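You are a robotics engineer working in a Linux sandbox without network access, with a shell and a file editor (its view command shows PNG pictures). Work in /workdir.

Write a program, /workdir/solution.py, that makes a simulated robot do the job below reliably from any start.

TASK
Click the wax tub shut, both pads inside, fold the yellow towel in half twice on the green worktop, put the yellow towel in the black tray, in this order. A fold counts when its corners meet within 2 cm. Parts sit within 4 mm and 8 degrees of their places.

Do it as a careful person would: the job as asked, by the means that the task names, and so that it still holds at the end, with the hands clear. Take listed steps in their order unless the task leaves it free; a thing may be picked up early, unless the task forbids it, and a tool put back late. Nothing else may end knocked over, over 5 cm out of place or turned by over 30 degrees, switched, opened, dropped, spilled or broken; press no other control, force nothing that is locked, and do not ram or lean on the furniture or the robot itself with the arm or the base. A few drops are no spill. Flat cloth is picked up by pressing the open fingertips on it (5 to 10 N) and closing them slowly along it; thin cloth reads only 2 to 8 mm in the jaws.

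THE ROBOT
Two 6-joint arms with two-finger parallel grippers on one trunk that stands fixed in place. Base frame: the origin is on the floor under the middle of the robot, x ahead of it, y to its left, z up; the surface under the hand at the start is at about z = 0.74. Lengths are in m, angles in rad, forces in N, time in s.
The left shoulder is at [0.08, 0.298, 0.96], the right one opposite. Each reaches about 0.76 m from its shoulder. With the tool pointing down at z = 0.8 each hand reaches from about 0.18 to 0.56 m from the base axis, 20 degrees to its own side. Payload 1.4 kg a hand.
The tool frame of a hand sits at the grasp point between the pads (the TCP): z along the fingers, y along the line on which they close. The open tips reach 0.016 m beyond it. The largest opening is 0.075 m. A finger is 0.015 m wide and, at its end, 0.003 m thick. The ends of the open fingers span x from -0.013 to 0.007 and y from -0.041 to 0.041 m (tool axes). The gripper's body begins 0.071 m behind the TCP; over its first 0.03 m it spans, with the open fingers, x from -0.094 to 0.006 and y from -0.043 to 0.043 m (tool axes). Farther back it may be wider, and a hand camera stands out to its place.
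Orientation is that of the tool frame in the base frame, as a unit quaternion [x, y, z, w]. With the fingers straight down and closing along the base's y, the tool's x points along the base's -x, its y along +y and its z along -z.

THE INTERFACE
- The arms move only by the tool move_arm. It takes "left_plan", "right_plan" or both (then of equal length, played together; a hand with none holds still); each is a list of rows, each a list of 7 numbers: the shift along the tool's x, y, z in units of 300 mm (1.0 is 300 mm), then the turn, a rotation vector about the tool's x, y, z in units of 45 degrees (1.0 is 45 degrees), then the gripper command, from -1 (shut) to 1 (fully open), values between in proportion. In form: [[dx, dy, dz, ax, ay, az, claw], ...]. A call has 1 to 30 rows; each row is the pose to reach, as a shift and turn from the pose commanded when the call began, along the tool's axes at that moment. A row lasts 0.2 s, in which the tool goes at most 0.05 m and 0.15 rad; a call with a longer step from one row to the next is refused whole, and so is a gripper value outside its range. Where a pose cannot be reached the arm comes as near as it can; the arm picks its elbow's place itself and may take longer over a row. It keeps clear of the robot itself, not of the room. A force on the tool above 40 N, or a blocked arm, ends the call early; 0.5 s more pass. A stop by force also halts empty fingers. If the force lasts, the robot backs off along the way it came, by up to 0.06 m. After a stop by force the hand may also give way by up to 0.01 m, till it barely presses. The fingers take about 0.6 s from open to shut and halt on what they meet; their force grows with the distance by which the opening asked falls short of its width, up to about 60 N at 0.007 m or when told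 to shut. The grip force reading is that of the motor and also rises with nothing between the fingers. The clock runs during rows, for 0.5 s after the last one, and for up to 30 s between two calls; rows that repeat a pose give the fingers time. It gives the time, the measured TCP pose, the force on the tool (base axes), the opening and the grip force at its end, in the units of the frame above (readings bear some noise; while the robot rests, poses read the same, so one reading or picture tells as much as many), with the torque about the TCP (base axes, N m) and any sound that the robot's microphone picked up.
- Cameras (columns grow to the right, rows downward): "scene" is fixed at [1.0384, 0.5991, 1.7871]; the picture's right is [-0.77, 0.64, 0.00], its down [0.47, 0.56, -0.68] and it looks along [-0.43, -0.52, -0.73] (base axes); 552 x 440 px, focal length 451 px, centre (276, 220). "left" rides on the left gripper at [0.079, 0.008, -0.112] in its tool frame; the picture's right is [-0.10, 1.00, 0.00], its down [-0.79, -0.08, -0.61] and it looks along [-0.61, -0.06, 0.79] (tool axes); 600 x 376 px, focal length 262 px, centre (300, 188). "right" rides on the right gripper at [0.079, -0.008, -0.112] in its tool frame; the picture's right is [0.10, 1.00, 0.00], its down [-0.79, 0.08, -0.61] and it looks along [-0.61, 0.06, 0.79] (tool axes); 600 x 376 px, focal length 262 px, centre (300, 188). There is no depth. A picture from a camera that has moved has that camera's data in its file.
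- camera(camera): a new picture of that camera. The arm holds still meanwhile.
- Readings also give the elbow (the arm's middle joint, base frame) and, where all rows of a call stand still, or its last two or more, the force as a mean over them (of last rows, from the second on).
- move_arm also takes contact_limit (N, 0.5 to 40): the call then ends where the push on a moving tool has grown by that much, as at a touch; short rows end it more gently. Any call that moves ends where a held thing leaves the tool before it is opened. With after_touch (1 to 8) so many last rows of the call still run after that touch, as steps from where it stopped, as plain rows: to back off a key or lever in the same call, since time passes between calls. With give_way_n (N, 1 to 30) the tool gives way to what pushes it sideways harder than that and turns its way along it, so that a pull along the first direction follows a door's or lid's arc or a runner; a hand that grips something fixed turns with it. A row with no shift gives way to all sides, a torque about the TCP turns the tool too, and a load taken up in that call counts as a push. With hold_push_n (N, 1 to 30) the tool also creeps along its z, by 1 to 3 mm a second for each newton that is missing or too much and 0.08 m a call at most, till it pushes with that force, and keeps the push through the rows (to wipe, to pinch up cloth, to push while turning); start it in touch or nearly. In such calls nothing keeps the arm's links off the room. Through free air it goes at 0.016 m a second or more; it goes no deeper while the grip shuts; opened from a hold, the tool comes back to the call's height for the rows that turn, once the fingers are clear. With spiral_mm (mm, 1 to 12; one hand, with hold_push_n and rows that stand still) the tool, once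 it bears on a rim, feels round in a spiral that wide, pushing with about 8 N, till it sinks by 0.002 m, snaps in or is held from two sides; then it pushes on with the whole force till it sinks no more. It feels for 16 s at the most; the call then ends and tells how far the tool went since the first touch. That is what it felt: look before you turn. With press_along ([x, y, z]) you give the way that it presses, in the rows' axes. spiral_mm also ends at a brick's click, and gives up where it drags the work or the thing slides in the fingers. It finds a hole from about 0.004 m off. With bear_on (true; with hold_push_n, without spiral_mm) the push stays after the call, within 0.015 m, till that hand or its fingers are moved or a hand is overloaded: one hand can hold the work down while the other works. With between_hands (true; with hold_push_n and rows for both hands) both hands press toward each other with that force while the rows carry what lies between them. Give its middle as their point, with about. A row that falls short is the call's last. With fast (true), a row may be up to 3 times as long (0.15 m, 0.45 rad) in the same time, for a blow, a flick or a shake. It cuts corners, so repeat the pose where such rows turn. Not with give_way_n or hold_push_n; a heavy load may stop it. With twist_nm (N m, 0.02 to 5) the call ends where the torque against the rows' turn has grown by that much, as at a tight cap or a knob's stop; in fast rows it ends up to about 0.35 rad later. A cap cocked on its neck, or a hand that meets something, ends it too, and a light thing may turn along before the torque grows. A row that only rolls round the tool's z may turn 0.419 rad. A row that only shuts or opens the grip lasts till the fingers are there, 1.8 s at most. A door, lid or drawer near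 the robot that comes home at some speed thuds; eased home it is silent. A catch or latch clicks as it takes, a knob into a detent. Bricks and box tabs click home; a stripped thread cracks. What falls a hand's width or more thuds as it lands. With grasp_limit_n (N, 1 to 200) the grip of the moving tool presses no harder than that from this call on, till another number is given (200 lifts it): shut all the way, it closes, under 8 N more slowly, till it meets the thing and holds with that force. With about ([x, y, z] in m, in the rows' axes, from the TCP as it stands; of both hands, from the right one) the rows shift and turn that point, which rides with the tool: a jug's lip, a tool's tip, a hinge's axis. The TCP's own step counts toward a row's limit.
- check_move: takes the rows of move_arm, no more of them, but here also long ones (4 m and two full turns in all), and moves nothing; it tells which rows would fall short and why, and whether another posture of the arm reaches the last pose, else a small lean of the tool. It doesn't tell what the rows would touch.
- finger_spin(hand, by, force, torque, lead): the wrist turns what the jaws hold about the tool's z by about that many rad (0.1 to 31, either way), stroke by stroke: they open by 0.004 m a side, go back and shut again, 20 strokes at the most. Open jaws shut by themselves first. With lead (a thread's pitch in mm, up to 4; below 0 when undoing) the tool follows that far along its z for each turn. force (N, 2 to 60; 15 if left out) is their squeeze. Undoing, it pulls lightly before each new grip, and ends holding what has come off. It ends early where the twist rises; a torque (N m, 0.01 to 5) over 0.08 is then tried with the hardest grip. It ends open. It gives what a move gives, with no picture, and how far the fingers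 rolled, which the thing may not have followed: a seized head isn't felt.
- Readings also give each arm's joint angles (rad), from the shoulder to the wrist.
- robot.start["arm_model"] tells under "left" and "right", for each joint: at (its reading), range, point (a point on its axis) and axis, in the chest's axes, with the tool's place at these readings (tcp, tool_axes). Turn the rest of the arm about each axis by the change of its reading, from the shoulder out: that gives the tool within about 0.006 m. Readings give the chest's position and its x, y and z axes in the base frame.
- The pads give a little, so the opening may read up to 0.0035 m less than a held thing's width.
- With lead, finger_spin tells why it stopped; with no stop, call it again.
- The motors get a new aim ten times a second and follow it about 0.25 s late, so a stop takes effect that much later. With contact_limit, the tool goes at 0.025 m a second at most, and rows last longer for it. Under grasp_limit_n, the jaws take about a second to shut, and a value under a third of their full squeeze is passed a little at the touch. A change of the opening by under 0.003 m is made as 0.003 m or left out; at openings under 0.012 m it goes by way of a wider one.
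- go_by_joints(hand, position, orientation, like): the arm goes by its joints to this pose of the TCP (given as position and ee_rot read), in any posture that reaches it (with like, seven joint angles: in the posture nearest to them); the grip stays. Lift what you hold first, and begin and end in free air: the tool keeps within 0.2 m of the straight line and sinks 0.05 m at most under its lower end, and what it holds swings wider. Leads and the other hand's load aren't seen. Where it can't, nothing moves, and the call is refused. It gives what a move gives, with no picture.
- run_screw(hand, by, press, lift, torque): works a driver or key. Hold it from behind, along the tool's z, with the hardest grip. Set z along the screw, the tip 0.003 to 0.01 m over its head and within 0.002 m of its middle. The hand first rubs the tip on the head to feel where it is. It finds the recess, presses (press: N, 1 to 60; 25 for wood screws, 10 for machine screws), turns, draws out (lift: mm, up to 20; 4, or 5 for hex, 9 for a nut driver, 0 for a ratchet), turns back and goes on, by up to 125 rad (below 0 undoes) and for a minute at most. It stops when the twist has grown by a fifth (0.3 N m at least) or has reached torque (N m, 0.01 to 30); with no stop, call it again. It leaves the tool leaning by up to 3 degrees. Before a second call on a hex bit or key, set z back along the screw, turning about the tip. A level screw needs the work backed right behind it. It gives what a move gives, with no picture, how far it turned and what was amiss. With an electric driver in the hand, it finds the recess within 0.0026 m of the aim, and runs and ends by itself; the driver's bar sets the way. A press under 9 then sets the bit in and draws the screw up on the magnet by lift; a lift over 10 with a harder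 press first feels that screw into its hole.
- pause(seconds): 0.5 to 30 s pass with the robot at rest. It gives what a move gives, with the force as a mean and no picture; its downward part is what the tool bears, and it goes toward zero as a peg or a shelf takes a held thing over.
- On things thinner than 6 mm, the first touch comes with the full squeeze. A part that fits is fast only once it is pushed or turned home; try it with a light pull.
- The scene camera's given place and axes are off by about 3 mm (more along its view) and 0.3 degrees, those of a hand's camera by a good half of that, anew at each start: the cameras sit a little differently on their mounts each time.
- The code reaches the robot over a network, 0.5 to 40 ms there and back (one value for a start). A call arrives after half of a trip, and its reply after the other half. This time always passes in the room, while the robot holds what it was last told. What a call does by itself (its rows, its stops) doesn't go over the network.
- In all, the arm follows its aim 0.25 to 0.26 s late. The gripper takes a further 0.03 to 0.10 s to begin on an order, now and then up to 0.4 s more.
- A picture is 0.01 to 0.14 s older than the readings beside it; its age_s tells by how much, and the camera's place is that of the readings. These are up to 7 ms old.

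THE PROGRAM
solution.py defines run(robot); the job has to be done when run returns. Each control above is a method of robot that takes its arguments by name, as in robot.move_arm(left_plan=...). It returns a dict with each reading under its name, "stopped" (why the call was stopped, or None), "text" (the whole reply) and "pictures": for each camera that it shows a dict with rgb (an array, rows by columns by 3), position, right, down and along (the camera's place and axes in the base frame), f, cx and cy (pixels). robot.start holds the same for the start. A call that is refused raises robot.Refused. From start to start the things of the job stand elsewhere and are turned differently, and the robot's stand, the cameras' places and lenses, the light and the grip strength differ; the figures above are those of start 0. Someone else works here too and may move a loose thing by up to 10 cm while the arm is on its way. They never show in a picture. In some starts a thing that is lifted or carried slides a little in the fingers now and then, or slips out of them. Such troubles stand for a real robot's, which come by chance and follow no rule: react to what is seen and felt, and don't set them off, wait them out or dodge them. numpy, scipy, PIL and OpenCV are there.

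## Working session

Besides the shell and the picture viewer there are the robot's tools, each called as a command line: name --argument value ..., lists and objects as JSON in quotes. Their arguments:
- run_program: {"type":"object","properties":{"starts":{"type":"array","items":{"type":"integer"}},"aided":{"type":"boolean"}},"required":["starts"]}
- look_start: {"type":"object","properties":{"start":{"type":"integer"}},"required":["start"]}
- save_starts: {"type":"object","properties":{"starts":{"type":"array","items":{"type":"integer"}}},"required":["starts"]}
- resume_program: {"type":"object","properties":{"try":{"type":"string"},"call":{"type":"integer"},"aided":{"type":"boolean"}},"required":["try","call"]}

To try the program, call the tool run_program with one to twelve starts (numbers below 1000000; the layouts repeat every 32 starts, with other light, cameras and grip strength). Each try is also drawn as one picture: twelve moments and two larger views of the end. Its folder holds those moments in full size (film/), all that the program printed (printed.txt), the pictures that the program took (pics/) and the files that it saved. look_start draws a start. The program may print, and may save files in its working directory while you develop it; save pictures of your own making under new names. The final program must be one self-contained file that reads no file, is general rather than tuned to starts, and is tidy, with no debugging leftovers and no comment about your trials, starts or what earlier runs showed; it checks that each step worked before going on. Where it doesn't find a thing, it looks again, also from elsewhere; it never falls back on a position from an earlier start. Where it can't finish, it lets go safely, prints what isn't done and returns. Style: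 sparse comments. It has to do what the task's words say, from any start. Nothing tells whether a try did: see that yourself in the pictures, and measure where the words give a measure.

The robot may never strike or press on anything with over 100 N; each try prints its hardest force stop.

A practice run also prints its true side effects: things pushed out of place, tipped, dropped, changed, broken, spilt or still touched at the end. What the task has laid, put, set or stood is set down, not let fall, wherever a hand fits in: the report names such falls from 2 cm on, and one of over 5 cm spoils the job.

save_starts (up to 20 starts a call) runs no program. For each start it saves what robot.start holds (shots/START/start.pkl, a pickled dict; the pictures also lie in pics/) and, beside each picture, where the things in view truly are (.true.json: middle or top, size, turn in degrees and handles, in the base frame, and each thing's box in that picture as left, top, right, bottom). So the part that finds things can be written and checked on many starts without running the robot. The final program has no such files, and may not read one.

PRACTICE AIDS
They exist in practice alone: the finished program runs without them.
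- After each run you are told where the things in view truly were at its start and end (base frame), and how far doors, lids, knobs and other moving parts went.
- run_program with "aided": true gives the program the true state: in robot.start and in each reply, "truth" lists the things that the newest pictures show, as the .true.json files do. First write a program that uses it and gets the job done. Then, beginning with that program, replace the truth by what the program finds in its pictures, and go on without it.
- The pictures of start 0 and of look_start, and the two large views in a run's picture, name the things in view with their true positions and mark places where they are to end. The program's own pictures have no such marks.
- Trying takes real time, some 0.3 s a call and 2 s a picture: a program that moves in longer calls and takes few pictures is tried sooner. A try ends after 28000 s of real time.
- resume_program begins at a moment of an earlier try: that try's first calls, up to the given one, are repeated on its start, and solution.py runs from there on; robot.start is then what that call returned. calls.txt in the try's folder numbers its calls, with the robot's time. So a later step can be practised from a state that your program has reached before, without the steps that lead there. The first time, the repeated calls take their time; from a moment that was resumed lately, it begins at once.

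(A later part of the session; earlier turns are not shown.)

```bash
cd /workdir && cat src/d_towel.py src/e_survey.py src/g_final.py src/f_main.py src/f_tub.py
```

```text
class Hold:
    """A hand's hold on an edge of the cloth; inward leads from that edge across the cloth."""

    def __init__(self, arm, edge, inward, yaw, bite, tilt=0.0):
        self.arm, self.edge, self.inward, self.yaw = arm, edge, inward, yaw
        self.opening, self.tilt, self.pitch = bite + 0.006, tilt, 0.0
        self.grip, self.target, self.radius, self.flat = None, None, None, 0.0

    def facing(self, tilt):
        return rot(np.cross(way(self.yaw), UP) * self.pitch) @ facing(self.yaw, tilt, heading(self.inward))

    def pose(self, p):
        toward = heading(self.inward) if self.inward[0] > 0.7 else self.arm.bearing(p)
        return p, self.arm.leaning(p, self.facing(self.tilt), toward)

    def suit(self, places):
        """Leans the hand forward, for the whole of the hold, till it gets to these places at their tilts."""
        for self.pitch in np.radians(np.arange(0, 25, 4)):
            if all(self.arm.bend(p, self.facing(tilt)) > 0.8 for p, tilt in places):
                break

    def over(self, height):
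        """The pose with the outer fingertip so high above the worktop, just outside the edge."""
        jaws = self.inward * np.cos(self.tilt) + UP * np.sin(self.tilt)
        return self.pose(at(self.edge - self.inward * 0.006, TABLE + height) + jaws * self.opening / 2)

    def arc(self, half, degrees):
        """A pose on the arc round the place where the fold is to lie; midway it is flatter, so the cloth stays slack."""
        angle = np.radians(degrees)
        hinge = at(self.target - self.inward * half, TABLE)
        radius = self.radius * (1 - self.flat * max(np.sin(2 * angle) - 0.3, 0) / 0.7)
        return self.pose(hinge + radius * (self.inward * np.cos(angle) + UP * np.sin(angle)))


class Towel:
    """Both hands fold the near edge onto the far one; the right folds the strip and draws it into the tray."""

    def __init__(self, rig):
        self.rig = rig
        self.size = None
        self.holds = []
        self.tries = 0

    def find(self, layers):
        """The towel's corners, if it lies flat in so many layers."""
        def corners_in(view):
            corners = towel_corners(view, TABLE + 0.004 * layers)
            if corners is None:
                return None
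            sides = np.linalg.norm(corners - np.roll(corners, -1, 0), axis=1)
            size = sides[1:].mean() if layers == 1 else self.size
            expected = size / np.array([1 + (layers > 2), 1 + (layers > 1)] * 2)
            debug('find', mm(corners[:, :2]).tolist(), mm(sides - expected))
            tw(self.rig)
            if size > 0.2 and np.all(np.abs(sides - expected - 0.004 * layers) < 0.032 + 0.002 * layers):
                self.size = size
                return corners

        return self.rig.seek(corners_in, "towel, flat and square,")

    def approach(self, holds, locate):
        """Comes down over the edges; locate(hold, view) tells where a hand's edge really is."""
        rig = self.rig
        for height in (0.08, 0.045, 0.045, 0.045):
            rig.move({h.arm: [h.over(height)] for h in holds}, opening=holds[0].opening)
            shifts = []
            for hold in holds:
                edge = locate(hold, rig.look(hold.arm))
                debug('approach', hold.arm.name, mm(hold.edge), edge is not None and mm(edge))
                if edge is None or norm(edge[:2] - hold.edge[:2]) > 0.04:
                    raise Again("the towel isn't where it was seen")
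                shifts.append(norm(edge[:2] - hold.edge[:2]))
                hold.edge = edge
            if height < 0.05 and max(shifts) < 0.009:
                return
        raise Again("the towel's edge can't be made out")

    def pinch(self, holds, layers):
        """Sets one finger on the cloth and the other on the worktop beside it, presses, shuts them slowly and lifts."""
        rig, arms, height = self.rig, [hold.arm for hold in holds], 0.016 + 0.004 * layers
        rig.move({h.arm: [h.over(height)] for h in holds}, step=0.012)
        rig.settle({h.arm: h.over(height)[0] for h in holds}, across=0.0015, height=0.005)
        rig.move({h.arm: [h.over(-0.002)] for h in holds}, step=0.005)
        if any(arm.p[2] > TABLE + 0.025 for arm in arms):
            raise Again("a finger has landed on something")
        self.holds = holds
        for hold in holds:
            hold.grip = hold.arm.p
        for _ in range(4):
            rig.play({arm: [(rig.bearing_on(arm, -7 * UP), arm.opening)] * 2 for arm in arms})
            show(rig, 'pressed', arms)
            # The jaws take no step under 3 mm without opening first.
            plans, steps = {}, min(16 if holds[0].tilt else 8, int(min(arm.opening for arm in arms) / 0.0033))
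            for hold, arm in zip(holds, arms):
                # A tilted hand has to sink as it shuts, to keep its outer finger down.
                sink = np.linalg.pinv(arm.fk(arm.q)[2]) @ np.r_[-UP * np.sin(hold.tilt) * arm.opening / 2, 0, 0, 0]
                plans[arm] = [(arm.sent + sink * t, arm.opening * (1 - t)) for t in np.arange(1, steps + 1) / steps]
            if not rig.play(plans, grasp_limit_n=200) or any(arm.width < 0.012 for arm in arms):
                break
            for arm in arms:
                arm.opening = arm.width
        rig.grip(arms, 0.0, rows=1)
        show(rig, 'shut', arms)
        self.carry({arm: [(at(arm.p, TABLE + 0.04), arm.R)] for arm in arms}, step=0.012)
        shots(rig, 'lift', arms, False)
        least = LEAST_WIDTHS[layers][min(self.tries, 3) - 1]
        if any(arm.width < least for arm in arms):
            raise Again("the jaws hold too few layers")

    def carry(self, paths, step=0.02, hold=1):
        """Moves with the cloth in hand."""
        for _ in range(3):
            stop = self.rig.move(paths, step=step, hold=hold)
            if any(arm.width < 0.0012 for arm in paths):
                raise Again("the towel has slipped")
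            if not stop:
                return
            paths = {arm: path[-1:] for arm, path in paths.items()}
        raise Again("the hand is held up")

    def let_go(self):
        """Lowers what the hands hold, opens them and lifts them clear."""
        rig, holds, self.holds = self.rig, self.holds, []
        if holds:
            rig.move({h.arm: [h.pose(at(h.arm.p, TABLE + 0.02))] for h in holds}, step=0.012, contact_limit=12)
            rig.grip([h.arm for h in holds], holds[0].opening, rows=2)
            rig.move({h.arm: [h.pose(at(h.arm.p, TABLE + 0.1))] for h in holds})

    def corner(self, arm, guess, normals):
        """A corner that lies on the worktop and its edges' normals, as the scene camera or else the hand sees them."""
        for camera in (None, arm):
            found = find_corner(self.rig.look(camera).towel_border(guess[2]), guess, normals, 0.12, 0.05)
            debug('corner', 'hand' if camera else 'scene', arm.name, found and mm(found[0]))
            if found:
                return found
        raise Again("a far corner can't be seen")

    def overhang(self, hold, layers):
        """How far the held edge would lie beyond the opposite one, reckoned from where the fold is; None if that is hidden."""
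        probe = hold.target + way(hold.yaw) * 0.04
        for camera in (hold.arm, None):
            view, half = self.rig.look(camera), 0.07 if camera or layers > 1 else 0.15
            far = rounded_edge(view, probe, hold.inward, 0.0025 * layers, half, 0.02)
            fold = rounded_edge(view, probe - hold.inward * self.size / 2, -hold.inward, 0.01 * layers - 0.003, half, 0.04)
            if far is not None and fold is not None:
                debug('overhang', hold.arm.name, [round(1000 * (self.size - 2 * (far - fold) @ hold.inward)), 'h' if camera else 's'], 'radius', mm(hold.radius))
                return self.size - 2 * (far - fold) @ hold.inward
        return None

    def lay(self, holds, layers, low, high):
        """Lays the held edge on the opposite one, and lays it anew till its overhang is between low and high."""
        half, angles, aim = self.size / 2, (90, 65, 42, 22, 7 + 2 * layers), (low + high) / 2
        for tries_left in range(3, -1, -1):
            self.carry({h.arm: [h.arc(half, angle) for angle in angles] for h in holds})
            overs = [self.overhang(hold, layers) for hold in holds]
            show(self.rig, 'laid', [h.arm for h in holds])
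            tw(self.rig, 'laid')
            if not tries_left or all(over is None or low < over <= high for over in overs):
                return
            # A fold rolls on when it is pulled, but goes back only when it is lifted.
            too_far = any(over and over > high for over in overs)
            back = (25, 45, 75, 100, 65) if too_far else (25,)
            self.carry({h.arm: [h.arc(half, angle) for angle in back] for h in holds}, step=0.025, hold=0)
            for hold, over in zip(holds, overs):
                if over and over > high:
                    hold.radius -= np.clip(0.45 * (over - aim), 0.006, 0.016)
                elif over and over <= low:
                    hold.radius += np.clip(0.7 * (aim - over), 0.005, 0.016)
            angles, low = angles[-3:], min(low, -0.003)

    def first_fold(self):
        rig, inset = self.rig, 0.015
        tray = rig.seek(find_tray, "tray")
        corners = self.find(1)
        scene, half = rig.look(), self.size / 2
        ahead, left = towel_axes(corners)
        holds = [Hold(arm, corner - left * arm.side * inset, ahead, heading(-left * arm.side), 0.03)
                 for arm, corner in zip(rig.arms, corners)]

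        def near_corner(hold, view):
            side = left * hold.arm.side
            found = find_corner(view.towel_border(), hold.edge + side * inset, [-ahead, side], 0.1)
            return found and found[0] - side * inset

        self.approach(holds, near_corner)
        self.pinch(holds, 1)
        # The far edge is drawn within reach, as far as leaves the fold on the worktop and room beside tray and tub.
        far = max(0.49, worktop_edge(scene) + 0.028 + half * (1 + abs(left[0])))
        middle, apart = (holds[0].edge + holds[1].edge) / 2, (holds[0].grip - holds[1].grip) @ left + 0.004
        miss = ((holds[0].grip + holds[1].grip) / 2 - middle) @ left
        middle = middle + ahead * (max(far - 0.25, 0.228 + half * abs(left[0])) - middle[0])
        shifts = [max(0.052 - beside(tray, middle + ahead * 0.17 - left * half), 0.0)]
        shifts += [(foot - middle) @ left - half - 0.05 for foot in find_round(scene, "tub")]
        debug('shifts', mm(shifts))
        middle = middle + left * np.clip(min(shifts), -0.02, 0.04)
        self.carry({h.arm: [h.pose(at(middle + left * h.arm.side * apart / 2, TABLE + 0.17))] for h in holds})
        for hold, flat in zip(holds, (0.12, 0.14)):
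            hold.target, hold.radius, hold.flat = at(hold.arm.p + ahead * 0.25, CLOTH), 0.1495, flat
        self.carry({h.arm: [h.arc(half, 90)] for h in holds})
        ends = [self.corner(h.arm, h.target + left * h.arm.side * inset, [ahead, left * h.arm.side])[0] for h in holds]
        tw(rig, 'far')
        left = unit(ends[0] - ends[1])
        # The top layer's right corner is to fall a little short: inside the second fold it gains on the outer one.
        middle = (ends[0] + ends[1]) / 2 + left * (0.005 + miss)
        for hold in holds:
            hold.target = middle + left * hold.arm.side * apart / 2
            hold.inward, hold.yaw = np.cross(left, UP), heading(-left * hold.arm.side)
        self.lay(holds, 1, -0.03, 0.03)
        self.holds = []
        rig.grip(rig.arms, 0.035, rows=2)
        # The open fingers comb the rolled-up edge flat.
        rig.move({h.arm: [h.pose(at(h.arm.p + h.inward * 0.045, TABLE + 0.027))] for h in holds}, step=0.012)
        rig.move({h.arm: [h.pose(at(h.arm.p - h.inward * 0.04, TABLE + 0.1))] for h in holds})
        shots(rig, 'FOLD1', None, False)

    def take_side(self, hold, back, layers, tray):
        """Takes hold of the right edge, so far back from its far corner."""
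        rig, left, ahead = self.rig, hold.inward, way(hold.yaw)
        room = beside(tray, hold.edge)
        debug('room', mm(room))
        if room < 0.028:
            p, R = hold.pose(at(hold.edge + left * 0.08, TABLE + 0.0025 * layers - 0.005))
            rig.slide(hold.arm, p, R, left * (0.045 - min(room, 0.028)), 0.05)
            raise Again("the towel lies too close to the tray")

        def locate(hold, view):
            top = TABLE + 0.0055 * layers
            rim = edge_line(view.towel_border(top), at(hold.edge + ahead * back + left * 0.08, top), ahead)
            edge = edge_line(view.towel_border(TABLE + 0.003 * layers), hold.edge, -left, 0.05)
            return edge and edge[0] + ahead * ((rim[0] - edge[0]) @ ahead - back if rim else 0)

        self.approach([hold], locate)
        self.pinch([hold], layers)

    def second_fold(self):
        rig, arm, half = self.rig, self.rig.right, self.size / 2
        tray, back = rig.seek(find_tray, "tray"), half / 2 - 0.007
        corners = self.find(2)
        ahead, left = towel_axes(corners)
        hold = Hold(arm, corners[2] - ahead * back, left, heading(ahead), 0.042, 0.14)
        crease = rounded_edge(rig.look(), corners[1] + left * 0.05, -ahead, 0.007, 0.045, 0.025)
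        # The left edge is drawn within reach, as far as leaves the fold clear of the tray.
        target = corners[3] - ahead * back - left * 0.02
        while norm((target - arm.base)[:2]) > 0.42 and beside(tray, target) > half + 0.075:
            target = target - left * 0.005
        top, lean = at(target - left * 0.255, TABLE + 0.16), -0.2
        hold.suit([(hold.edge, hold.tilt), (top, 0), (top + left * 0.09, 0), (target - left * 0.04 + UP * 0.02, lean)])
        debug('pitch', np.degrees(hold.pitch))
        self.take_side(hold, back, 2, tray)
        if crease is not None:
            # The two layers' edges needn't be flush; the crease tells where they end on average.
            back += np.clip(half - (hold.grip - crease) @ ahead - back, -0.012, 0.012) / 2
        debug('back', mm(back))
        hold.tilt, hold.target, hold.radius, hold.flat = 0.0, target, 0.145 + 0.01 * hold.pitch, 0.1
        rise = at(max(hold.edge, top, key=lambda p: p @ left), TABLE + 0.12)
        self.carry({arm: [hold.pose(rise), hold.pose(top), hold.arc(half, 100)]})
        corner, normals = self.corner(arm, at(target + ahead * back, TABLE + 0.008), [left, ahead])
        tw(rig, 'far')
        left = unit(left + normals[0])
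        ahead = np.cross(left, UP)
        far = rounded_edge(rig.look(), corner - left * 0.05, ahead, 0.003, 0.045, 0.025)
        back += 0.006 if far is None else 0.002 + (corner - far) @ ahead
        debug('back', mm(back))
        hold.target, hold.inward, hold.yaw, hold.tilt = corner - ahead * back, left, heading(ahead), lean
        self.lay([hold], 2, -0.005, 0.029)
        debug('lean', np.degrees(np.arcsin(arm.R[:, 2] @ hold.inward)))
        self.holds = []
        rig.grip([arm], 0.055, rows=2)
        rig.move({arm: [hold.pose(arm.p + left * 0.01 + UP * 0.03), hold.pose(at(arm.p - left * 0.02, TABLE + 0.12))]}, step=0.015)
        shots(rig, 'FOLD2', [arm], True)

    def stow(self):
        """Takes the stack by its fold; the free edges trail over the tray's rim, so that none of them turns under."""
        rig, arm, nearer = self.rig, self.rig.right, 0.028
        tray = rig.seek(find_tray, "tray")
        corners = self.find(4)
        ahead, left = towel_axes(corners)
        bite, tilt = (0.058, 0.26) if self.tries == 1 else (0.068, 0.2)
        hold = Hold(arm, (corners[1] + corners[2]) / 2 - ahead * nearer, left, heading(ahead), bite, tilt)

        def way_in(middle, turn):
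            return [middle - way(turn) * 0.022 + way(turn + np.pi / 2) * across + UP * height for across, height in
                    ((0.125, 0.074), (0.05, 0.074), (-0.005, 0.07), (-0.028, 0.058), (-0.042, 0.035))]

        hold.suit([(p, hold.tilt) for p in [hold.edge] + way_in(*tray)])
        self.take_side(hold, self.size / 4 + nearer, 4, tray)
        self.carry({arm: [hold.pose(at(hold.edge + left * 0.01, TABLE + 0.062))]}, step=0.012)
        for part in (slice(0, 3), slice(3, 5)):
            tray = find_tray(rig.look()) or tray
            hold.yaw, hold.inward = tray[1], way(tray[1] + np.pi / 2)
            self.carry({arm: [hold.pose(p) for p in way_in(*tray)[part]]}, step=0.015)
            shots(rig, 'mid' if part.start else 'over', [arm], False)
        for _ in range(2):
            view = rig.look()
            tray = find_tray(view) or tray
            trailing = towel_extent(view, tray)[1, 1]
            debug('trailing', mm(trailing))
            if not 0.112 < trailing < 0.2 or beside(tray, arm.p) < 0.05 - TRAY:
                break
            self.carry({arm: [hold.pose(arm.p - hold.inward * min(trailing - 0.1, 0.03))]}, step=0.012)
        self.holds = []
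        rig.grip([arm], 0.04, rows=4)
        rig.move({arm: [hold.pose(at(arm.p, TABLE + 0.14))]}, step=0.015)
        shots(rig, 'STOWED', [arm], True)
        tray = rig.seek(find_tray, "tray")
        debug('stowed', mm(towel_extent(rig.look(), tray)).tolist())
        if np.abs(towel_extent(rig.look(), tray)).max() > TRAY / 2 - 0.007:
            raise Trouble("the towel doesn't lie inside the tray")

    def do(self, step):
        why = ""
        for self.tries in range(1, 7):
            try:
                return step()
            except Again as again:
                why = str(again)
                debug('AGAIN', again)
                self.let_go()
        raise Trouble(why)


def survey(rig):
    """Views the worktop from several poses of each hand and calibrates the arms. Returns the views."""
    for _ in range(2):
        scene = rig.look()
        corners = towel_corners(scene)
        if corners is None:
            corners, scene = rig.seek(towel_corners, "towel"), rig.look()
        views = [scene] + [rig.look(arm) for arm in rig.arms]
        for ahead, aside, z, turn in ((0.02, 0.0, 0.97, 0.4), (0.1, 0.03, 0.9, 1.4), (0.0, 0.03, 0.87, -0.1)):
            goals = {}
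            for arm, corner in zip(rig.arms, corners):
                p, R = at(corner + [ahead, arm.side * aside, 0], z), facing(-arm.side * turn)
                p[0] = max(p[0], 0.28)
                while not arm.bend(p, R) and p[0] > 0.28:
                    p = p + 0.02 * unit(at(arm.base - p, 0))
                goals[arm] = [(p, R)]
            rig.move(goals, step=0.04, opening=0.0)
            views += [rig.look(arm) for arm in rig.arms]
        counts = calibrate(rig, views, corners)
        debug('calibrated', counts, [np.degrees(a.offsets).round(1) for a in rig.arms])
        if min(counts) >= 6:
            rig.park([rig.right])
            return views
        rig.park(rig.arms)
    raise Trouble("the cameras don't agree on where things lie")


def run(robot):
    rig = Rig(robot)
    tub, towel = Tub(rig), Towel(rig)
    steps = [("shutting the tub on both pads", lambda: tub.close(survey(rig))),
             ("the first fold", lambda: towel.do(towel.first_fold)),
             ("the second fold", lambda: towel.do(towel.second_fold)),
             ("laying the towel in the tray", lambda: towel.do(towel.stow))]
    try:
        while steps:
            steps[0][1]()
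            steps.pop(0)
    except (Trouble, Again, robot.Refused) as trouble:
        print(f"Not done: {', '.join(name for name, _ in steps)} ({trouble}).")
        for release in (tub.set_down if tub.carried else towel.let_go, lambda: rig.park(rig.arms, OPEN)):
            with suppress(Trouble, Again, robot.Refused):
                release()


def run(robot):
    robot = Counted(robot)
    rig = Rig(robot)
    P.update(variant(robot))
    tub, towel = Tub(rig), Towel(rig)
    left = ["shutting the tub on both pads", "the first fold", "the second fold", "laying the towel in the tray"]
    try:
        views = survey(rig)
        if not P.get('notub'): tub.close(views)
        left.pop(0)
        for step in (towel.first_fold, towel.second_fold, towel.stow):
            mark(rig, step.__name__, size=towel.size)
            towel.do(step)
            left.pop(0)
    except (Trouble, Again, robot.Refused) as trouble:
        print(f"Not done: {', '.join(left)} ({trouble}).")
        for release in (tub.set_down if tub.carried else towel.let_go, lambda: rig.park(rig.arms, OPEN)):
            with suppress(Trouble, Again, robot.Refused):
                release()
    save()


def run(robot):
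    robot = Counted(robot)
    rig = Rig(robot)
    P.update(variant(robot))
    tub = Tub(rig)
    try:
        tub.close(survey(rig))
        print("tub done")
    except (Trouble, Again, robot.Refused) as trouble:
        import traceback
        debug(traceback.format_exc())
        print(f"Not done: ({trouble}).")
    save()
```

```bash
cd /workdir && cat src/b_vision.py; cat mk.sh; ls src dev; cat dev/variants.txt
```

```text
def chroma(rgb):
    f = np.log(np.maximum(rgb, 0) + 8.0)
    return np.stack([f[..., 0] - f[..., 1], f[..., 2] - f[..., 1], f[..., 1]], -1)


def is_colour(kind, tone):
    """tone: log red/green, log blue/green and log brightness, each less that of the worktop."""
    r, b, light = tone[..., 0], tone[..., 1], tone[..., 2]
    if kind == "green":
        return (np.abs(r) < 0.16) & (np.abs(b) < 0.14)
    if kind == "pad":
        return (r > 0.64) & (b < 0.05)
    if kind == "towel":
        return (r > 0.22) & (r < 0.64) & (b < -0.15) & (light > -0.7)
    if kind == "lid":
        return (r > 0.14) & (r < 0.5) & (b > 0.02) & (b < 0.35) & (light > -0.65)
    if kind == "white":
        return is_colour("lid", tone) & (light > 0.15)
    if kind == "tub":
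        return (b - r > 0.42) & (b > 0.15)
    return (r > 0.1) & (r < 0.6) & (b > 0.03) & (light < -0.65)


class View:
    """One picture, with its camera's corrected pose."""

    def __init__(self, picture, arm=None, scene_fix=np.zeros(6)):
        self.rgb = picture["rgb"].astype(np.float32)
        self.f, self.centre = picture["f"], np.array([picture["cx"], picture["cy"]]) - 0.5
        self.arm = arm
        p = np.array(picture["position"], float)
        R = Rotation.from_matrix(np.c_[picture["right"], picture["down"], picture["along"]]).as_matrix()
        if arm:
            hand_p, hand_R, _ = arm.chain(arm.motor)
            self.q, p, R = arm.q, hand_R.T @ (p - hand_p) - TIP, hand_R.T @ R
        self.mount = (p, R)
        self.aim(scene_fix)
        tone = chroma(cv2.GaussianBlur(self.rgb, (0, 0), 0.8))
        greenish = tone[(tone[..., 0] < -0.08) & (tone[..., 1] < -0.05) & (tone[..., 2] > 3.9)]
        self.green = np.median(greenish, 0) if len(greenish) > 300 else np.array([-0.3, -0.2, 4.8])
        self.tone = tone - self.green

    def aim(self, scene_fix):
        p, R = self.mount
        if self.arm:
            hand_p, hand_R, _ = self.arm.fk(self.q)
            self.p, self.R = hand_p + hand_R @ p, hand_R @ R
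        else:
            self.p, self.R = p + scene_fix[:3], rot(scene_fix[3:]) @ R

    def pixel(self, points):
        d = (np.asarray(points) - self.p) @ self.R
        return self.centre + self.f * d[..., :2] / np.maximum(d[..., 2:], 1e-3)

    def ray(self, pixels):
        d = (np.asarray(pixels, float) - self.centre) / self.f
        return np.concatenate([d, np.ones_like(d[..., :1])], -1) @ self.R.T

    def place(self, pixels, z):
        d = self.ray(pixels)
        return self.p + d * (z - self.p[2]) / np.minimum(d[..., 2:], -1e-3)

    def mask(self, kind):
        return is_colour(kind, self.tone).astype(np.uint8)

    def bare(self, shape):
        """The share of a shape in the picture that shows only worktop or towel."""
        tone = self.tone[shape > 0]
        return np.mean(is_colour("green", tone) | is_colour("towel", tone)) if len(tone) > 30 else 0.0

    def towel_mask(self):
        """Yellow patches within the arms' range; wood is redder and darker."""
        mask = cv2.morphologyEx(self.mask("towel"), cv2.MORPH_OPEN, np.ones((3, 3), np.uint8))
        count, labels, stats, middles = cv2.connectedComponentsWithStats(mask)
        keep = np.zeros(count, np.uint8)
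        for i in range(1, count):
            if stats[i, cv2.CC_STAT_AREA] > 200:
                x, y, _ = self.place(middles[i], TABLE)
                r, b, light = np.median(self.tone[labels == i], 0)
                keep[i] = 0.1 < x < 0.8 and abs(y) < 0.65 and b < -0.27 and light > -0.25 and r < 0.58
        return keep[labels]

    def edges(self, pixels, normals, reach, accept):
        """The strongest colour step along each normal whose two sides pass accept(inner, outer)."""
        t = np.arange(-reach - 3, reach + 3.01, 0.5)
        side = np.c_[-normals[:, 1], normals[:, 0]]
        profile = 0
        for k in (-1, 0, 1):
            uv = (pixels[:, None] + t[None, :, None] * normals[:, None] + k * side[:, None]).astype(np.float32)
            profile = profile + cv2.remap(self.rgb, uv[..., 0], uv[..., 1], cv2.INTER_LINEAR,
                                          borderMode=cv2.BORDER_REPLICATE) / 3
        m = np.arange(6, len(t) - 6)
        inner = (profile[:, m - 3] + profile[:, m - 4] + profile[:, m - 5]) / 3
        outer = (profile[:, m + 3] + profile[:, m + 4] + profile[:, m + 5]) / 3
        size = np.linalg.norm(outer - inner, axis=2) + 1e-6
        change = (outer - inner) / size[..., None]
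        strength = ((profile[:, m + 1] - profile[:, m - 1]) * change).sum(2)
        strength *= accept(chroma(inner) - self.green, chroma(outer) - self.green)
        i, k = np.arange(len(pixels)), strength.argmax(1)
        around = profile[i[:, None], m[k][:, None] + np.arange(-4, 5)] - inner[i, k][:, None]
        share = np.clip((around * change[i, k][:, None]).sum(2) / size[i, k][:, None], 0, 1)
        found = pixels + (t[m[k]] + 0.5 * (4.5 - share.sum(1)))[:, None] * normals
        inside = np.all((found > 3) & (found < np.array(self.rgb.shape[1::-1]) - 4), axis=1)
        return found, (strength[i, k] > 2) & inside

    def border(self, mask, accept, reach=2):
        """Sub-pixel points on a mask's outline, and their outward normals."""
        lines = [c[:, 0] for c in cv2.findContours(mask, cv2.RETR_EXTERNAL, cv2.CHAIN_APPROX_NONE)[0]]
        if not lines:
            return np.zeros((0, 2)), np.zeros((0, 2))
        along = np.vstack([np.roll(c, -3, 0) - np.roll(c, 3, 0) for c in lines]).astype(float)
        normals = np.c_[-along[:, 1], along[:, 0]] / np.maximum(np.linalg.norm(along, axis=1), 1e-6)[:, None]
        found, good = self.edges(np.vstack(lines).astype(float), normals, reach, accept)
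        return found[good], normals[good]

    def outline(self, mask, inside, z):
        """Places at height z where a mask's patches meet the bare worktop, and their outward normals."""
        found, normals = self.border(mask, lambda a, b: inside(a) & is_colour("green", b))
        u, v = np.clip((found + 6 * normals).round().astype(int), 0, np.array(mask.shape[::-1]) - 1).T
        bare = is_colour("green", self.tone[v, u])
        found, normals = found[bare], normals[bare]
        places = self.place(found, z)
        out = np.cross(self.place(found + np.c_[-normals[:, 1], normals[:, 0]], z) - places, UP)
        out *= np.sign((out * (self.place(found + normals, z) - places)).sum(1))[:, None]
        return places, out / np.maximum(np.linalg.norm(out, axis=1), 1e-9)[:, None]

    def towel_border(self, z=CLOTH):
        return self.outline(self.towel_mask(), lambda tone: is_colour("towel", tone), z)


def fit_line(points, normal, scale):
    """Robust line n . p = d through points, starting from a normal."""
    d = np.median(points @ normal)
    for width in (4, 3, 2, 1, 1):
        weight = 1 / (1 + ((points @ normal - d) / (scale * width)) ** 2) ** 2
        middle = np.average(points, 0, weight)
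        spread = ((points - middle) * weight[:, None]).T @ (points - middle)
        best = np.linalg.eigh(spread[:2, :2])[1][:, 0]
        normal = at(best * np.sign(best @ normal[:2]), 0)
        d = middle @ normal
    return normal, d


def find_corner(border, guess, normals, span=0.07, slack=0.025):
    """The corner near guess whose two edges face along normals; also the edges' true normals."""
    places, out = border
    for _ in range(2):
        lines = []
        for n, other in (normals, normals[::-1]):
            offset = places - guess
            near = (out @ n > 0.85) & (np.abs(offset @ n) < slack) & (offset @ other < slack) & (offset @ other > -span)
            if near.sum() < 6 or np.ptp(places[near] @ other) < 0.012:
                return None
            lines.append(fit_line(places[near], n, 0.001))
        normals = [line[0] for line in lines]
        if abs(normals[0] @ normals[1]) > 0.5:
            return None
        guess = at(np.linalg.solve(np.array(normals)[:, :2], [line[1] for line in lines]), places[0, 2])
        slack = 0.008
    return guess, normals


def edge_line(border, point, normal, half=0.06, slack=0.03):
    """The stretch of outline near a point that faces along normal: its point abreast of that one, and its normal."""
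    places, out = border
    along = np.cross(UP, normal)
    for slack in (slack, 0.006):
        offset = places - point
        near = (out @ normal > 0.85) & (np.abs(offset @ normal) < slack) & (np.abs(offset @ along) < half)
        if near.sum() < 10 or np.ptp(places[near] @ along) < 0.015:
            return None
        found, d = fit_line(places[near], normal, 0.001)
        point = point + normal * (d - point @ found) / (normal @ found)
    return point, found


def rounded_edge(view, point, normal, radius, half, slack):
    """The outermost place, abreast of a point, of a rounded edge of the towel; its outline is where sight grazes it."""
    found = edge_line(view.towel_border(TABLE + radius), at(point, TABLE + radius), normal, half, slack)
    if not found:
        return None
    sight = view.p - found[0]
    return found[0] - normal * radius * (np.hypot(sight @ normal, sight[2]) / sight[2] - 1)


def towel_corners(view, z=CLOTH):
    """Near left, near right, far right and far left corner."""
    border = view.towel_border(z)
    places = border[0]
    places = places[(places[:, 0] > 0.1) & (places[:, 0] < 1.0) & (np.abs(places[:, 1]) < 0.7)]
    if len(places) < 60:
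        return None
    middle, size, angle = cv2.minAreaRect((places[:, :2] * 1000).astype(np.float32))
    box = np.c_[cv2.boxPoints((middle, size, angle)) / 1000, np.full(4, z)]
    yaw = (np.radians(angle) + np.pi / 4) % (np.pi / 2) - np.pi / 4
    ahead, left = way(yaw), way(yaw + np.pi / 2)
    corners = []
    for a, b in ((-ahead, left), (-ahead, -left), (ahead, -left), (ahead, left)):
        guess = box[np.argmax(box @ (a + b))]
        found = find_corner(border, guess, [a, b], span=0.12)
        corners.append(found[0] if found else guess)
    return np.array(corners)


def towel_axes(corners):
    left = unit(at(corners[0] + corners[3] - corners[1] - corners[2], 0))
    return np.cross(left, UP), left


def worktop_edge(view):
    """The x of the worktop's near edge."""
    labels, stats = cv2.connectedComponentsWithStats(cv2.erode(view.mask("green"), np.ones((3, 3), np.uint8)))[1:3]
    v, u = np.nonzero(labels == 1 + np.argmax(stats[1:, cv2.CC_STAT_AREA]))
    return np.percentile(view.place(np.c_[u, v], TABLE)[:, 0], 0.3) - 0.005


def gaps(kind, foot, frame, origin, rays):
    """By how much each ray misses a round thing; zero on its silhouette."""
    o, d = (origin - foot) @ frame, rays @ frame
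    slope = d[..., :2] / np.minimum(d[..., 2:], -1e-3)
    nearest = o[2] - (slope @ o[:2]) / np.maximum((slope ** 2).sum(-1), 1e-9)
    return np.min([np.linalg.norm(o[:2] + slope * (np.clip(nearest, low, high) - o[2])[..., None], axis=-1) - radius
                   for radius, low, high in SHAPES[kind]], axis=0)


def silhouette(view, kind, foot, frame=np.eye(3)):
    mask = np.zeros(view.rgb.shape[:2], np.uint8)
    ring = np.array([way(a) for a in np.linspace(0, 2 * np.pi, 48)])
    for radius, low, high in SHAPES[kind]:
        points = foot + np.vstack([ring * radius + UP * low, ring * radius + UP * high]) @ frame.T
        if np.all((points - view.p) @ view.R[:, 2] > 0.03):
            cv2.fillConvexPoly(mask, cv2.convexHull((view.pixel(points) * 16).astype(np.int32)), 1, shift=4)
    return mask


def fit_round(view, kind, foot, frame=np.eye(3), height=1e-4, reach=8, close=False):
    """Fits a round thing's foot, whose height may be off by so much. Returns it and the share of its outline seen."""
    def accept(inner, outer):
        if kind == "mouth":
            return (outer[..., 1] - outer[..., 0] > 0.4) & (inner[..., 1] - inner[..., 0] < outer[..., 1] - outer[..., 0] - 0.15)
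        ground = is_colour("green", outer) | is_colour("towel", outer)
        if kind == "tub" and not close:
            return ground & ~is_colour("green", inner) & ~is_colour("towel", inner) & ~is_colour("pad", inner)
        if kind != "tub" and close:
            ground = (~is_colour(kind, outer) | (outer[..., 2] < inner[..., 2] - 0.2)) & ~is_colour("dark", outer)
        return ground & is_colour(kind, inner)

    guess, share = foot, 0.0
    for reach in (reach, reach // 2, 2):
        mask = silhouette(view, kind, foot, frame)
        rays = view.ray(view.border(mask, accept, reach)[0])
        if len(rays) < 12:
            return foot, 0.0
        pixel = norm(foot - view.p) / view.f

        def misfit(x):
            return np.r_[gaps(kind, x, frame, view.p, rays) / pixel, (x - guess) @ frame[:, 2] / height]

        fit = least_squares(misfit, foot, loss=robust(len(rays), reach / 4), x_scale=1e-3)
        foot = fit.x
        share = (np.abs(fit.fun[:-1]) < 1.2).sum() / (3.2 * np.sqrt(mask.sum()))
    return foot, share


def robust(count, scale):
    """Cauchy loss on the first count residuals, squares on the rest."""
    def loss(z):
        k = np.where(np.arange(len(z)) < count, 1 / scale ** 2, 1e-9)
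        return np.array([np.log1p(k * z) / k, 1 / (1 + k * z), -k / (1 + k * z) ** 2])
    return loss


def find_round(view, kind, level=TABLE):
    """The feet of all such things that stand in plain view, the clearest first."""
    mask = cv2.morphologyEx(view.mask("white" if kind == "lid" else kind), cv2.MORPH_OPEN, np.ones((2, 2), np.uint8))
    if kind == "tub":
        mask = cv2.morphologyEx(mask, cv2.MORPH_CLOSE, np.ones((5, 5), np.uint8))
    stats, middles = cv2.connectedComponentsWithStats(mask)[2:]
    found = []
    for i in 1 + np.flatnonzero(stats[1:, cv2.CC_STAT_AREA] > 15):
        foot = at(view.place(middles[i], level + 0.6 * SHAPES[kind][0][2]), level)
        if not (0.1 < foot[0] < 1.0 and abs(foot[1]) < 0.75):
            continue
        area = silhouette(view, kind, foot).sum()
        if (0.06 if kind == "tub" else 0.25) * area < stats[i, cv2.CC_STAT_AREA] < 2.3 * area:
            foot, share = fit_round(view, kind, foot, reach=int(np.clip(0.35 * np.sqrt(area), 4, 24)))
            found.append((share, foot))
    feet = []
    for share, foot in sorted(found, key=lambda item: -item[0]):
        if share > 0.35 and all(norm(foot - other) > 0.035 for other in feet):
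            feet.append(foot)
    return feet


def filling(view, tub):
    """The height of the topmost pad's face in the open tub (0 without one), and how well a level pad fits the view."""
    v, u = np.nonzero(silhouette(view, "mouth", tub))
    orange = view.mask("pad")[v, u] > 0
    fits = [(1 - orange.mean(), 0.0)]
    for z in np.arange(0.037, 0.071, 0.002):
        places = view.place(np.c_[u, v], tub[2] + z)[:, :2] - tub[:2]
        for shift in [np.zeros(2)] + [0.0017 * way(a)[:2] for a in np.arange(8) * np.pi / 4]:
            fits.append((np.mean((np.linalg.norm(places - shift, axis=1) < 0.0228) == orange), z))
    return max(fits)[::-1]


def calibrate(rig, views, corners):
    """Fits the arms' joint offsets and the scene camera's pose so that all views agree. Returns each arm's agreeing sightings."""
    spread = np.array([0.007, 0.007, 0.009, 0.06, 0.03, 0.03, 0.0025, 0.0025, 0.0025])
    marks = [("corner", corner) for corner in corners]
    marks += [(kind, foot) for kind in KINDS for foot in find_round(views[0], kind)]
    prior = np.r_[spread, spread, [0.004] * 3, [0.006] * 3, np.full(2 * len(marks), 0.1)]
    upright = np.array([0.0, 0.25, 1.6, 1.3, 1.57, 0.0])

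    def apply(x):
        for arm, part in zip(rig.arms, (x[:9], x[9:18])):
            arm.offsets = part[:6]
            arm.shift = part[6:] + arm.chain(upright)[0] - arm.chain(upright + part[:6])[0]
        rig.scene_fix = x[18:24]
        for view in views:
            view.aim(rig.scene_fix)
        return np.array([place for _, place in marks]) + np.c_[x[24:].reshape(-1, 2), np.zeros(len(marks))]

    def misfit(x):
        places = apply(x)
        return np.concatenate([(view.pixel(places[i]) - pixel) * weight for view, i, pixel, weight in seen] + [x / prior])

    x = np.zeros(len(prior))
    for slack in (0.06, 0.02, 0.012):
        places, seen = apply(x), []
        ahead, left = unit(places[3] - places[0]), unit(places[0] - places[1])
        for view in views:
            border = view.towel_border()
            for i, normals in enumerate(([-ahead, left], [-ahead, -left], [ahead, -left], [ahead, left])):
                found = find_corner(border, places[i], normals, 0.06 + slack, slack)
                if found:
                    blur = np.hypot(0.5, 0.002 * view.f / norm(found[0] - view.p))
                    seen.append((view, i, view.pixel(found[0]), 1 / blur))
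            for kind in KINDS if slack < 0.05 else ():
                for foot in find_round(view, kind):
                    seen += [(view, i, view.pixel(foot), 1.5) for i in range(4, len(marks))
                             if marks[i][0] == kind and norm(foot - places[i]) < slack]
        x = least_squares(misfit, x, loss=robust(2 * len(seen), slack * 150), x_scale=prior, max_nfev=15).x
    errors = np.linalg.norm(misfit(x)[:2 * len(seen)].reshape(-1, 2), axis=1)
    return [int(sum(view.arm is arm and error < 2.5 for (view, *_), error in zip(seen, errors))) for arm in rig.arms]


def peaks(values, width, count=3):
    """The places where values crowd, the densest first."""
    found = []
    while len(values) > 5 and len(found) < count:
        near = np.exp(-((values[:, None] - values) / width) ** 2)
        found.append(np.average(values, weights=near[near.sum(1).argmax()]))
        values = values[np.abs(values - found[-1]) > 3 * width]
    return found


def find_tray(view):
    """The middle and the turn of the dark square that lies on the worktop; part of it may be hidden."""
    mask = cv2.morphologyEx(view.mask("dark"), cv2.MORPH_OPEN, np.ones((3, 3), np.uint8))
    if view.arm:
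        # The hand's own fingers are as dark.
        height, width = mask.shape
        cv2.fillConvexPoly(mask, np.int32([[0, 1], [0.3, 0.35], [0.7, 0.35], [1, 1]] * np.array([width, height])), 0)
    places, out = view.outline(mask, lambda tone: tone[..., 2] < -0.5, TABLE)
    # On the sides that face away from the camera the outline is the rim's.
    sight = view.p - places
    places = places + sight * (TRAY_RIM / sight[:, 2] * ((sight * out).sum(1) < 0))[:, None]
    near = np.flatnonzero((places[:, 0] > 0.1) & (places[:, 0] < 0.85) & (places[:, 1] > -0.85) & (places[:, 1] < 0.1))
    near, options = near[::1 + len(near) // 500], []
    for turn in np.radians(np.arange(-44, 45)):
        axes = np.array([way(turn), way(turn + np.pi / 2)])
        spots, faces = places[near] @ axes.T, out[near] @ axes.T
        guesses = np.where(np.abs(faces) > 0.85, spots - np.sign(faces) * TRAY / 2, np.inf)
        for middle in product(*(peaks(column[np.isfinite(column)], 0.006) for column in guesses.T)):
            fits = np.exp(-((guesses - middle) / 0.006) ** 2) * (np.abs(spots - middle)[:, ::-1] < TRAY / 2)
            if min(np.ptp(spots[fits[:, k] > 0.5, 1 - k]) if fits[:, k].max() > 0.5 else 0 for k in (0, 1)) > 0.08:
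                options.append((fits.sum(0).prod(), at(middle @ axes, TABLE), turn))
    trays = [(middle, turn) for _, middle, turn in sorted(options, key=lambda option: -option[0])[:20] if middle[0] > 0.25]
    return next((tray for tray in trays if shows_tray(view, tray)), None)


def shows_tray(view, tray):
    """Whether the view bears out that the tray lies there: no worktop shows within it."""
    middle, turn = tray
    rim = np.array([middle + UP * 0.02 + way(turn + a) * TRAY * 0.62 for a in np.radians([45, 135, 225, 315])])
    inside = cv2.fillConvexPoly(np.zeros(view.rgb.shape[:2], np.uint8), view.pixel(rim).clip(-1e4, 1e4).astype(np.int32), 1) > 0
    return inside.any() and view.mask("green")[inside].mean() < 0.04


def beside(tray, p):
    """How far a place lies to the left of the tray."""
    middle, turn = tray
    return (p - middle) @ way(turn + np.pi / 2) - TRAY / 2


def towel_extent(view, tray):
    """How far the towel reaches from the tray's middle: its least and greatest place, ahead and to the left."""
    middle, turn = tray
    v, u = np.nonzero(view.towel_mask())
    places = (view.place(np.c_[u, v], TABLE + 0.025) - middle) @ np.array([way(turn), way(turn + np.pi / 2)]).T
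    places = places[np.abs(places).max(1) < TRAY + 0.05]
    return np.percentile(places, [1, 99], axis=0) if len(places) > 300 else np.full((2, 2), np.inf)
#!/bin/sh
cd /workdir; cat src/a_core.py src/b_vision.py dev/dbg.py "$@" > solution.py; python3 -m py_compile solution.py; date
dev:
a1.py
a2.py
a3.py
a4.py
a5.py
a6.py
a7.pkl
a7.py
a8.py
a9.py
a_core_v2.py
a_core_v3.py
al.py
base0.py
bias.py
c.sh
c0.py
c_tub_v2.py
c_tub_v3.py
comb.py
cr.py
cre.pkl
cre.py
cre2.py
cz.py
d2.py
d3.py
d_towel_before.py
d_towel_final_v1.py
d_towel_final_v2.py
d_towel_hooks.py
d_towel_v1.py
d_towel_v2.py
d_towel_v3.py
dbg.py
dv.py
e1.py
e2.py
e3.py
e4.py
e5.py
e6.py
e7.py
e8.py
e9.py
ed.py
ey.py
f1.py
f1s.py
f1t.py
f2.npy
f2.pkl
f2.py
f2s.py
f2t.py
f3.py
f4.py
f5.py
f6.py
f7.py
final.py
final_v1.py
final_v2.py
fr.py
g.sh
g1.py
gw.py
h1.py
h2.py
h3.py
h4.py
hd.py
hp.py
kin.py
l2.py
lagstat.py
ld.py
lib.py
lidstat.py
mc.py
mc2.py
old_core.py
old_vision.py
opt.py
ov.py
ov2.py
ov3.py
pic.py
queue.txt
r2.py
r3.py
rect.py
rect0.py
rect1.py
rect2.py
rep.py
rs.py
rs2.py
s2.py
sd.py
sg.py
sheet.py
sheet0.png
sheet1.png
skew.py
skew2.py
skew3.py
st.py
sx.py
t1.py
t10.py
t11.py
t12.py
t13.py
t14.py
t15.py
t16.py
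t17.py
t2.py
t3.py
t4.py
t5.py
t6.py
t7.py
t8.py
t9.py
tags.py
tags1.py
tm.py
tr.npy
tr.py
tray2.py
trayeval.py
trayset.pkl
trayset.py
ts.py
tubm.py
two.py
v.png
v2.png
variants.txt
vis0.py
wb.py
x_crease.py
x_smooth.py
x_stow.py
x_two.py

src:
a_core.py
b_vision.py
c_tub.py
d_towel.py
e_survey.py
f_main.py
f_tub.py
g_final.py
{'all': dict()}
```

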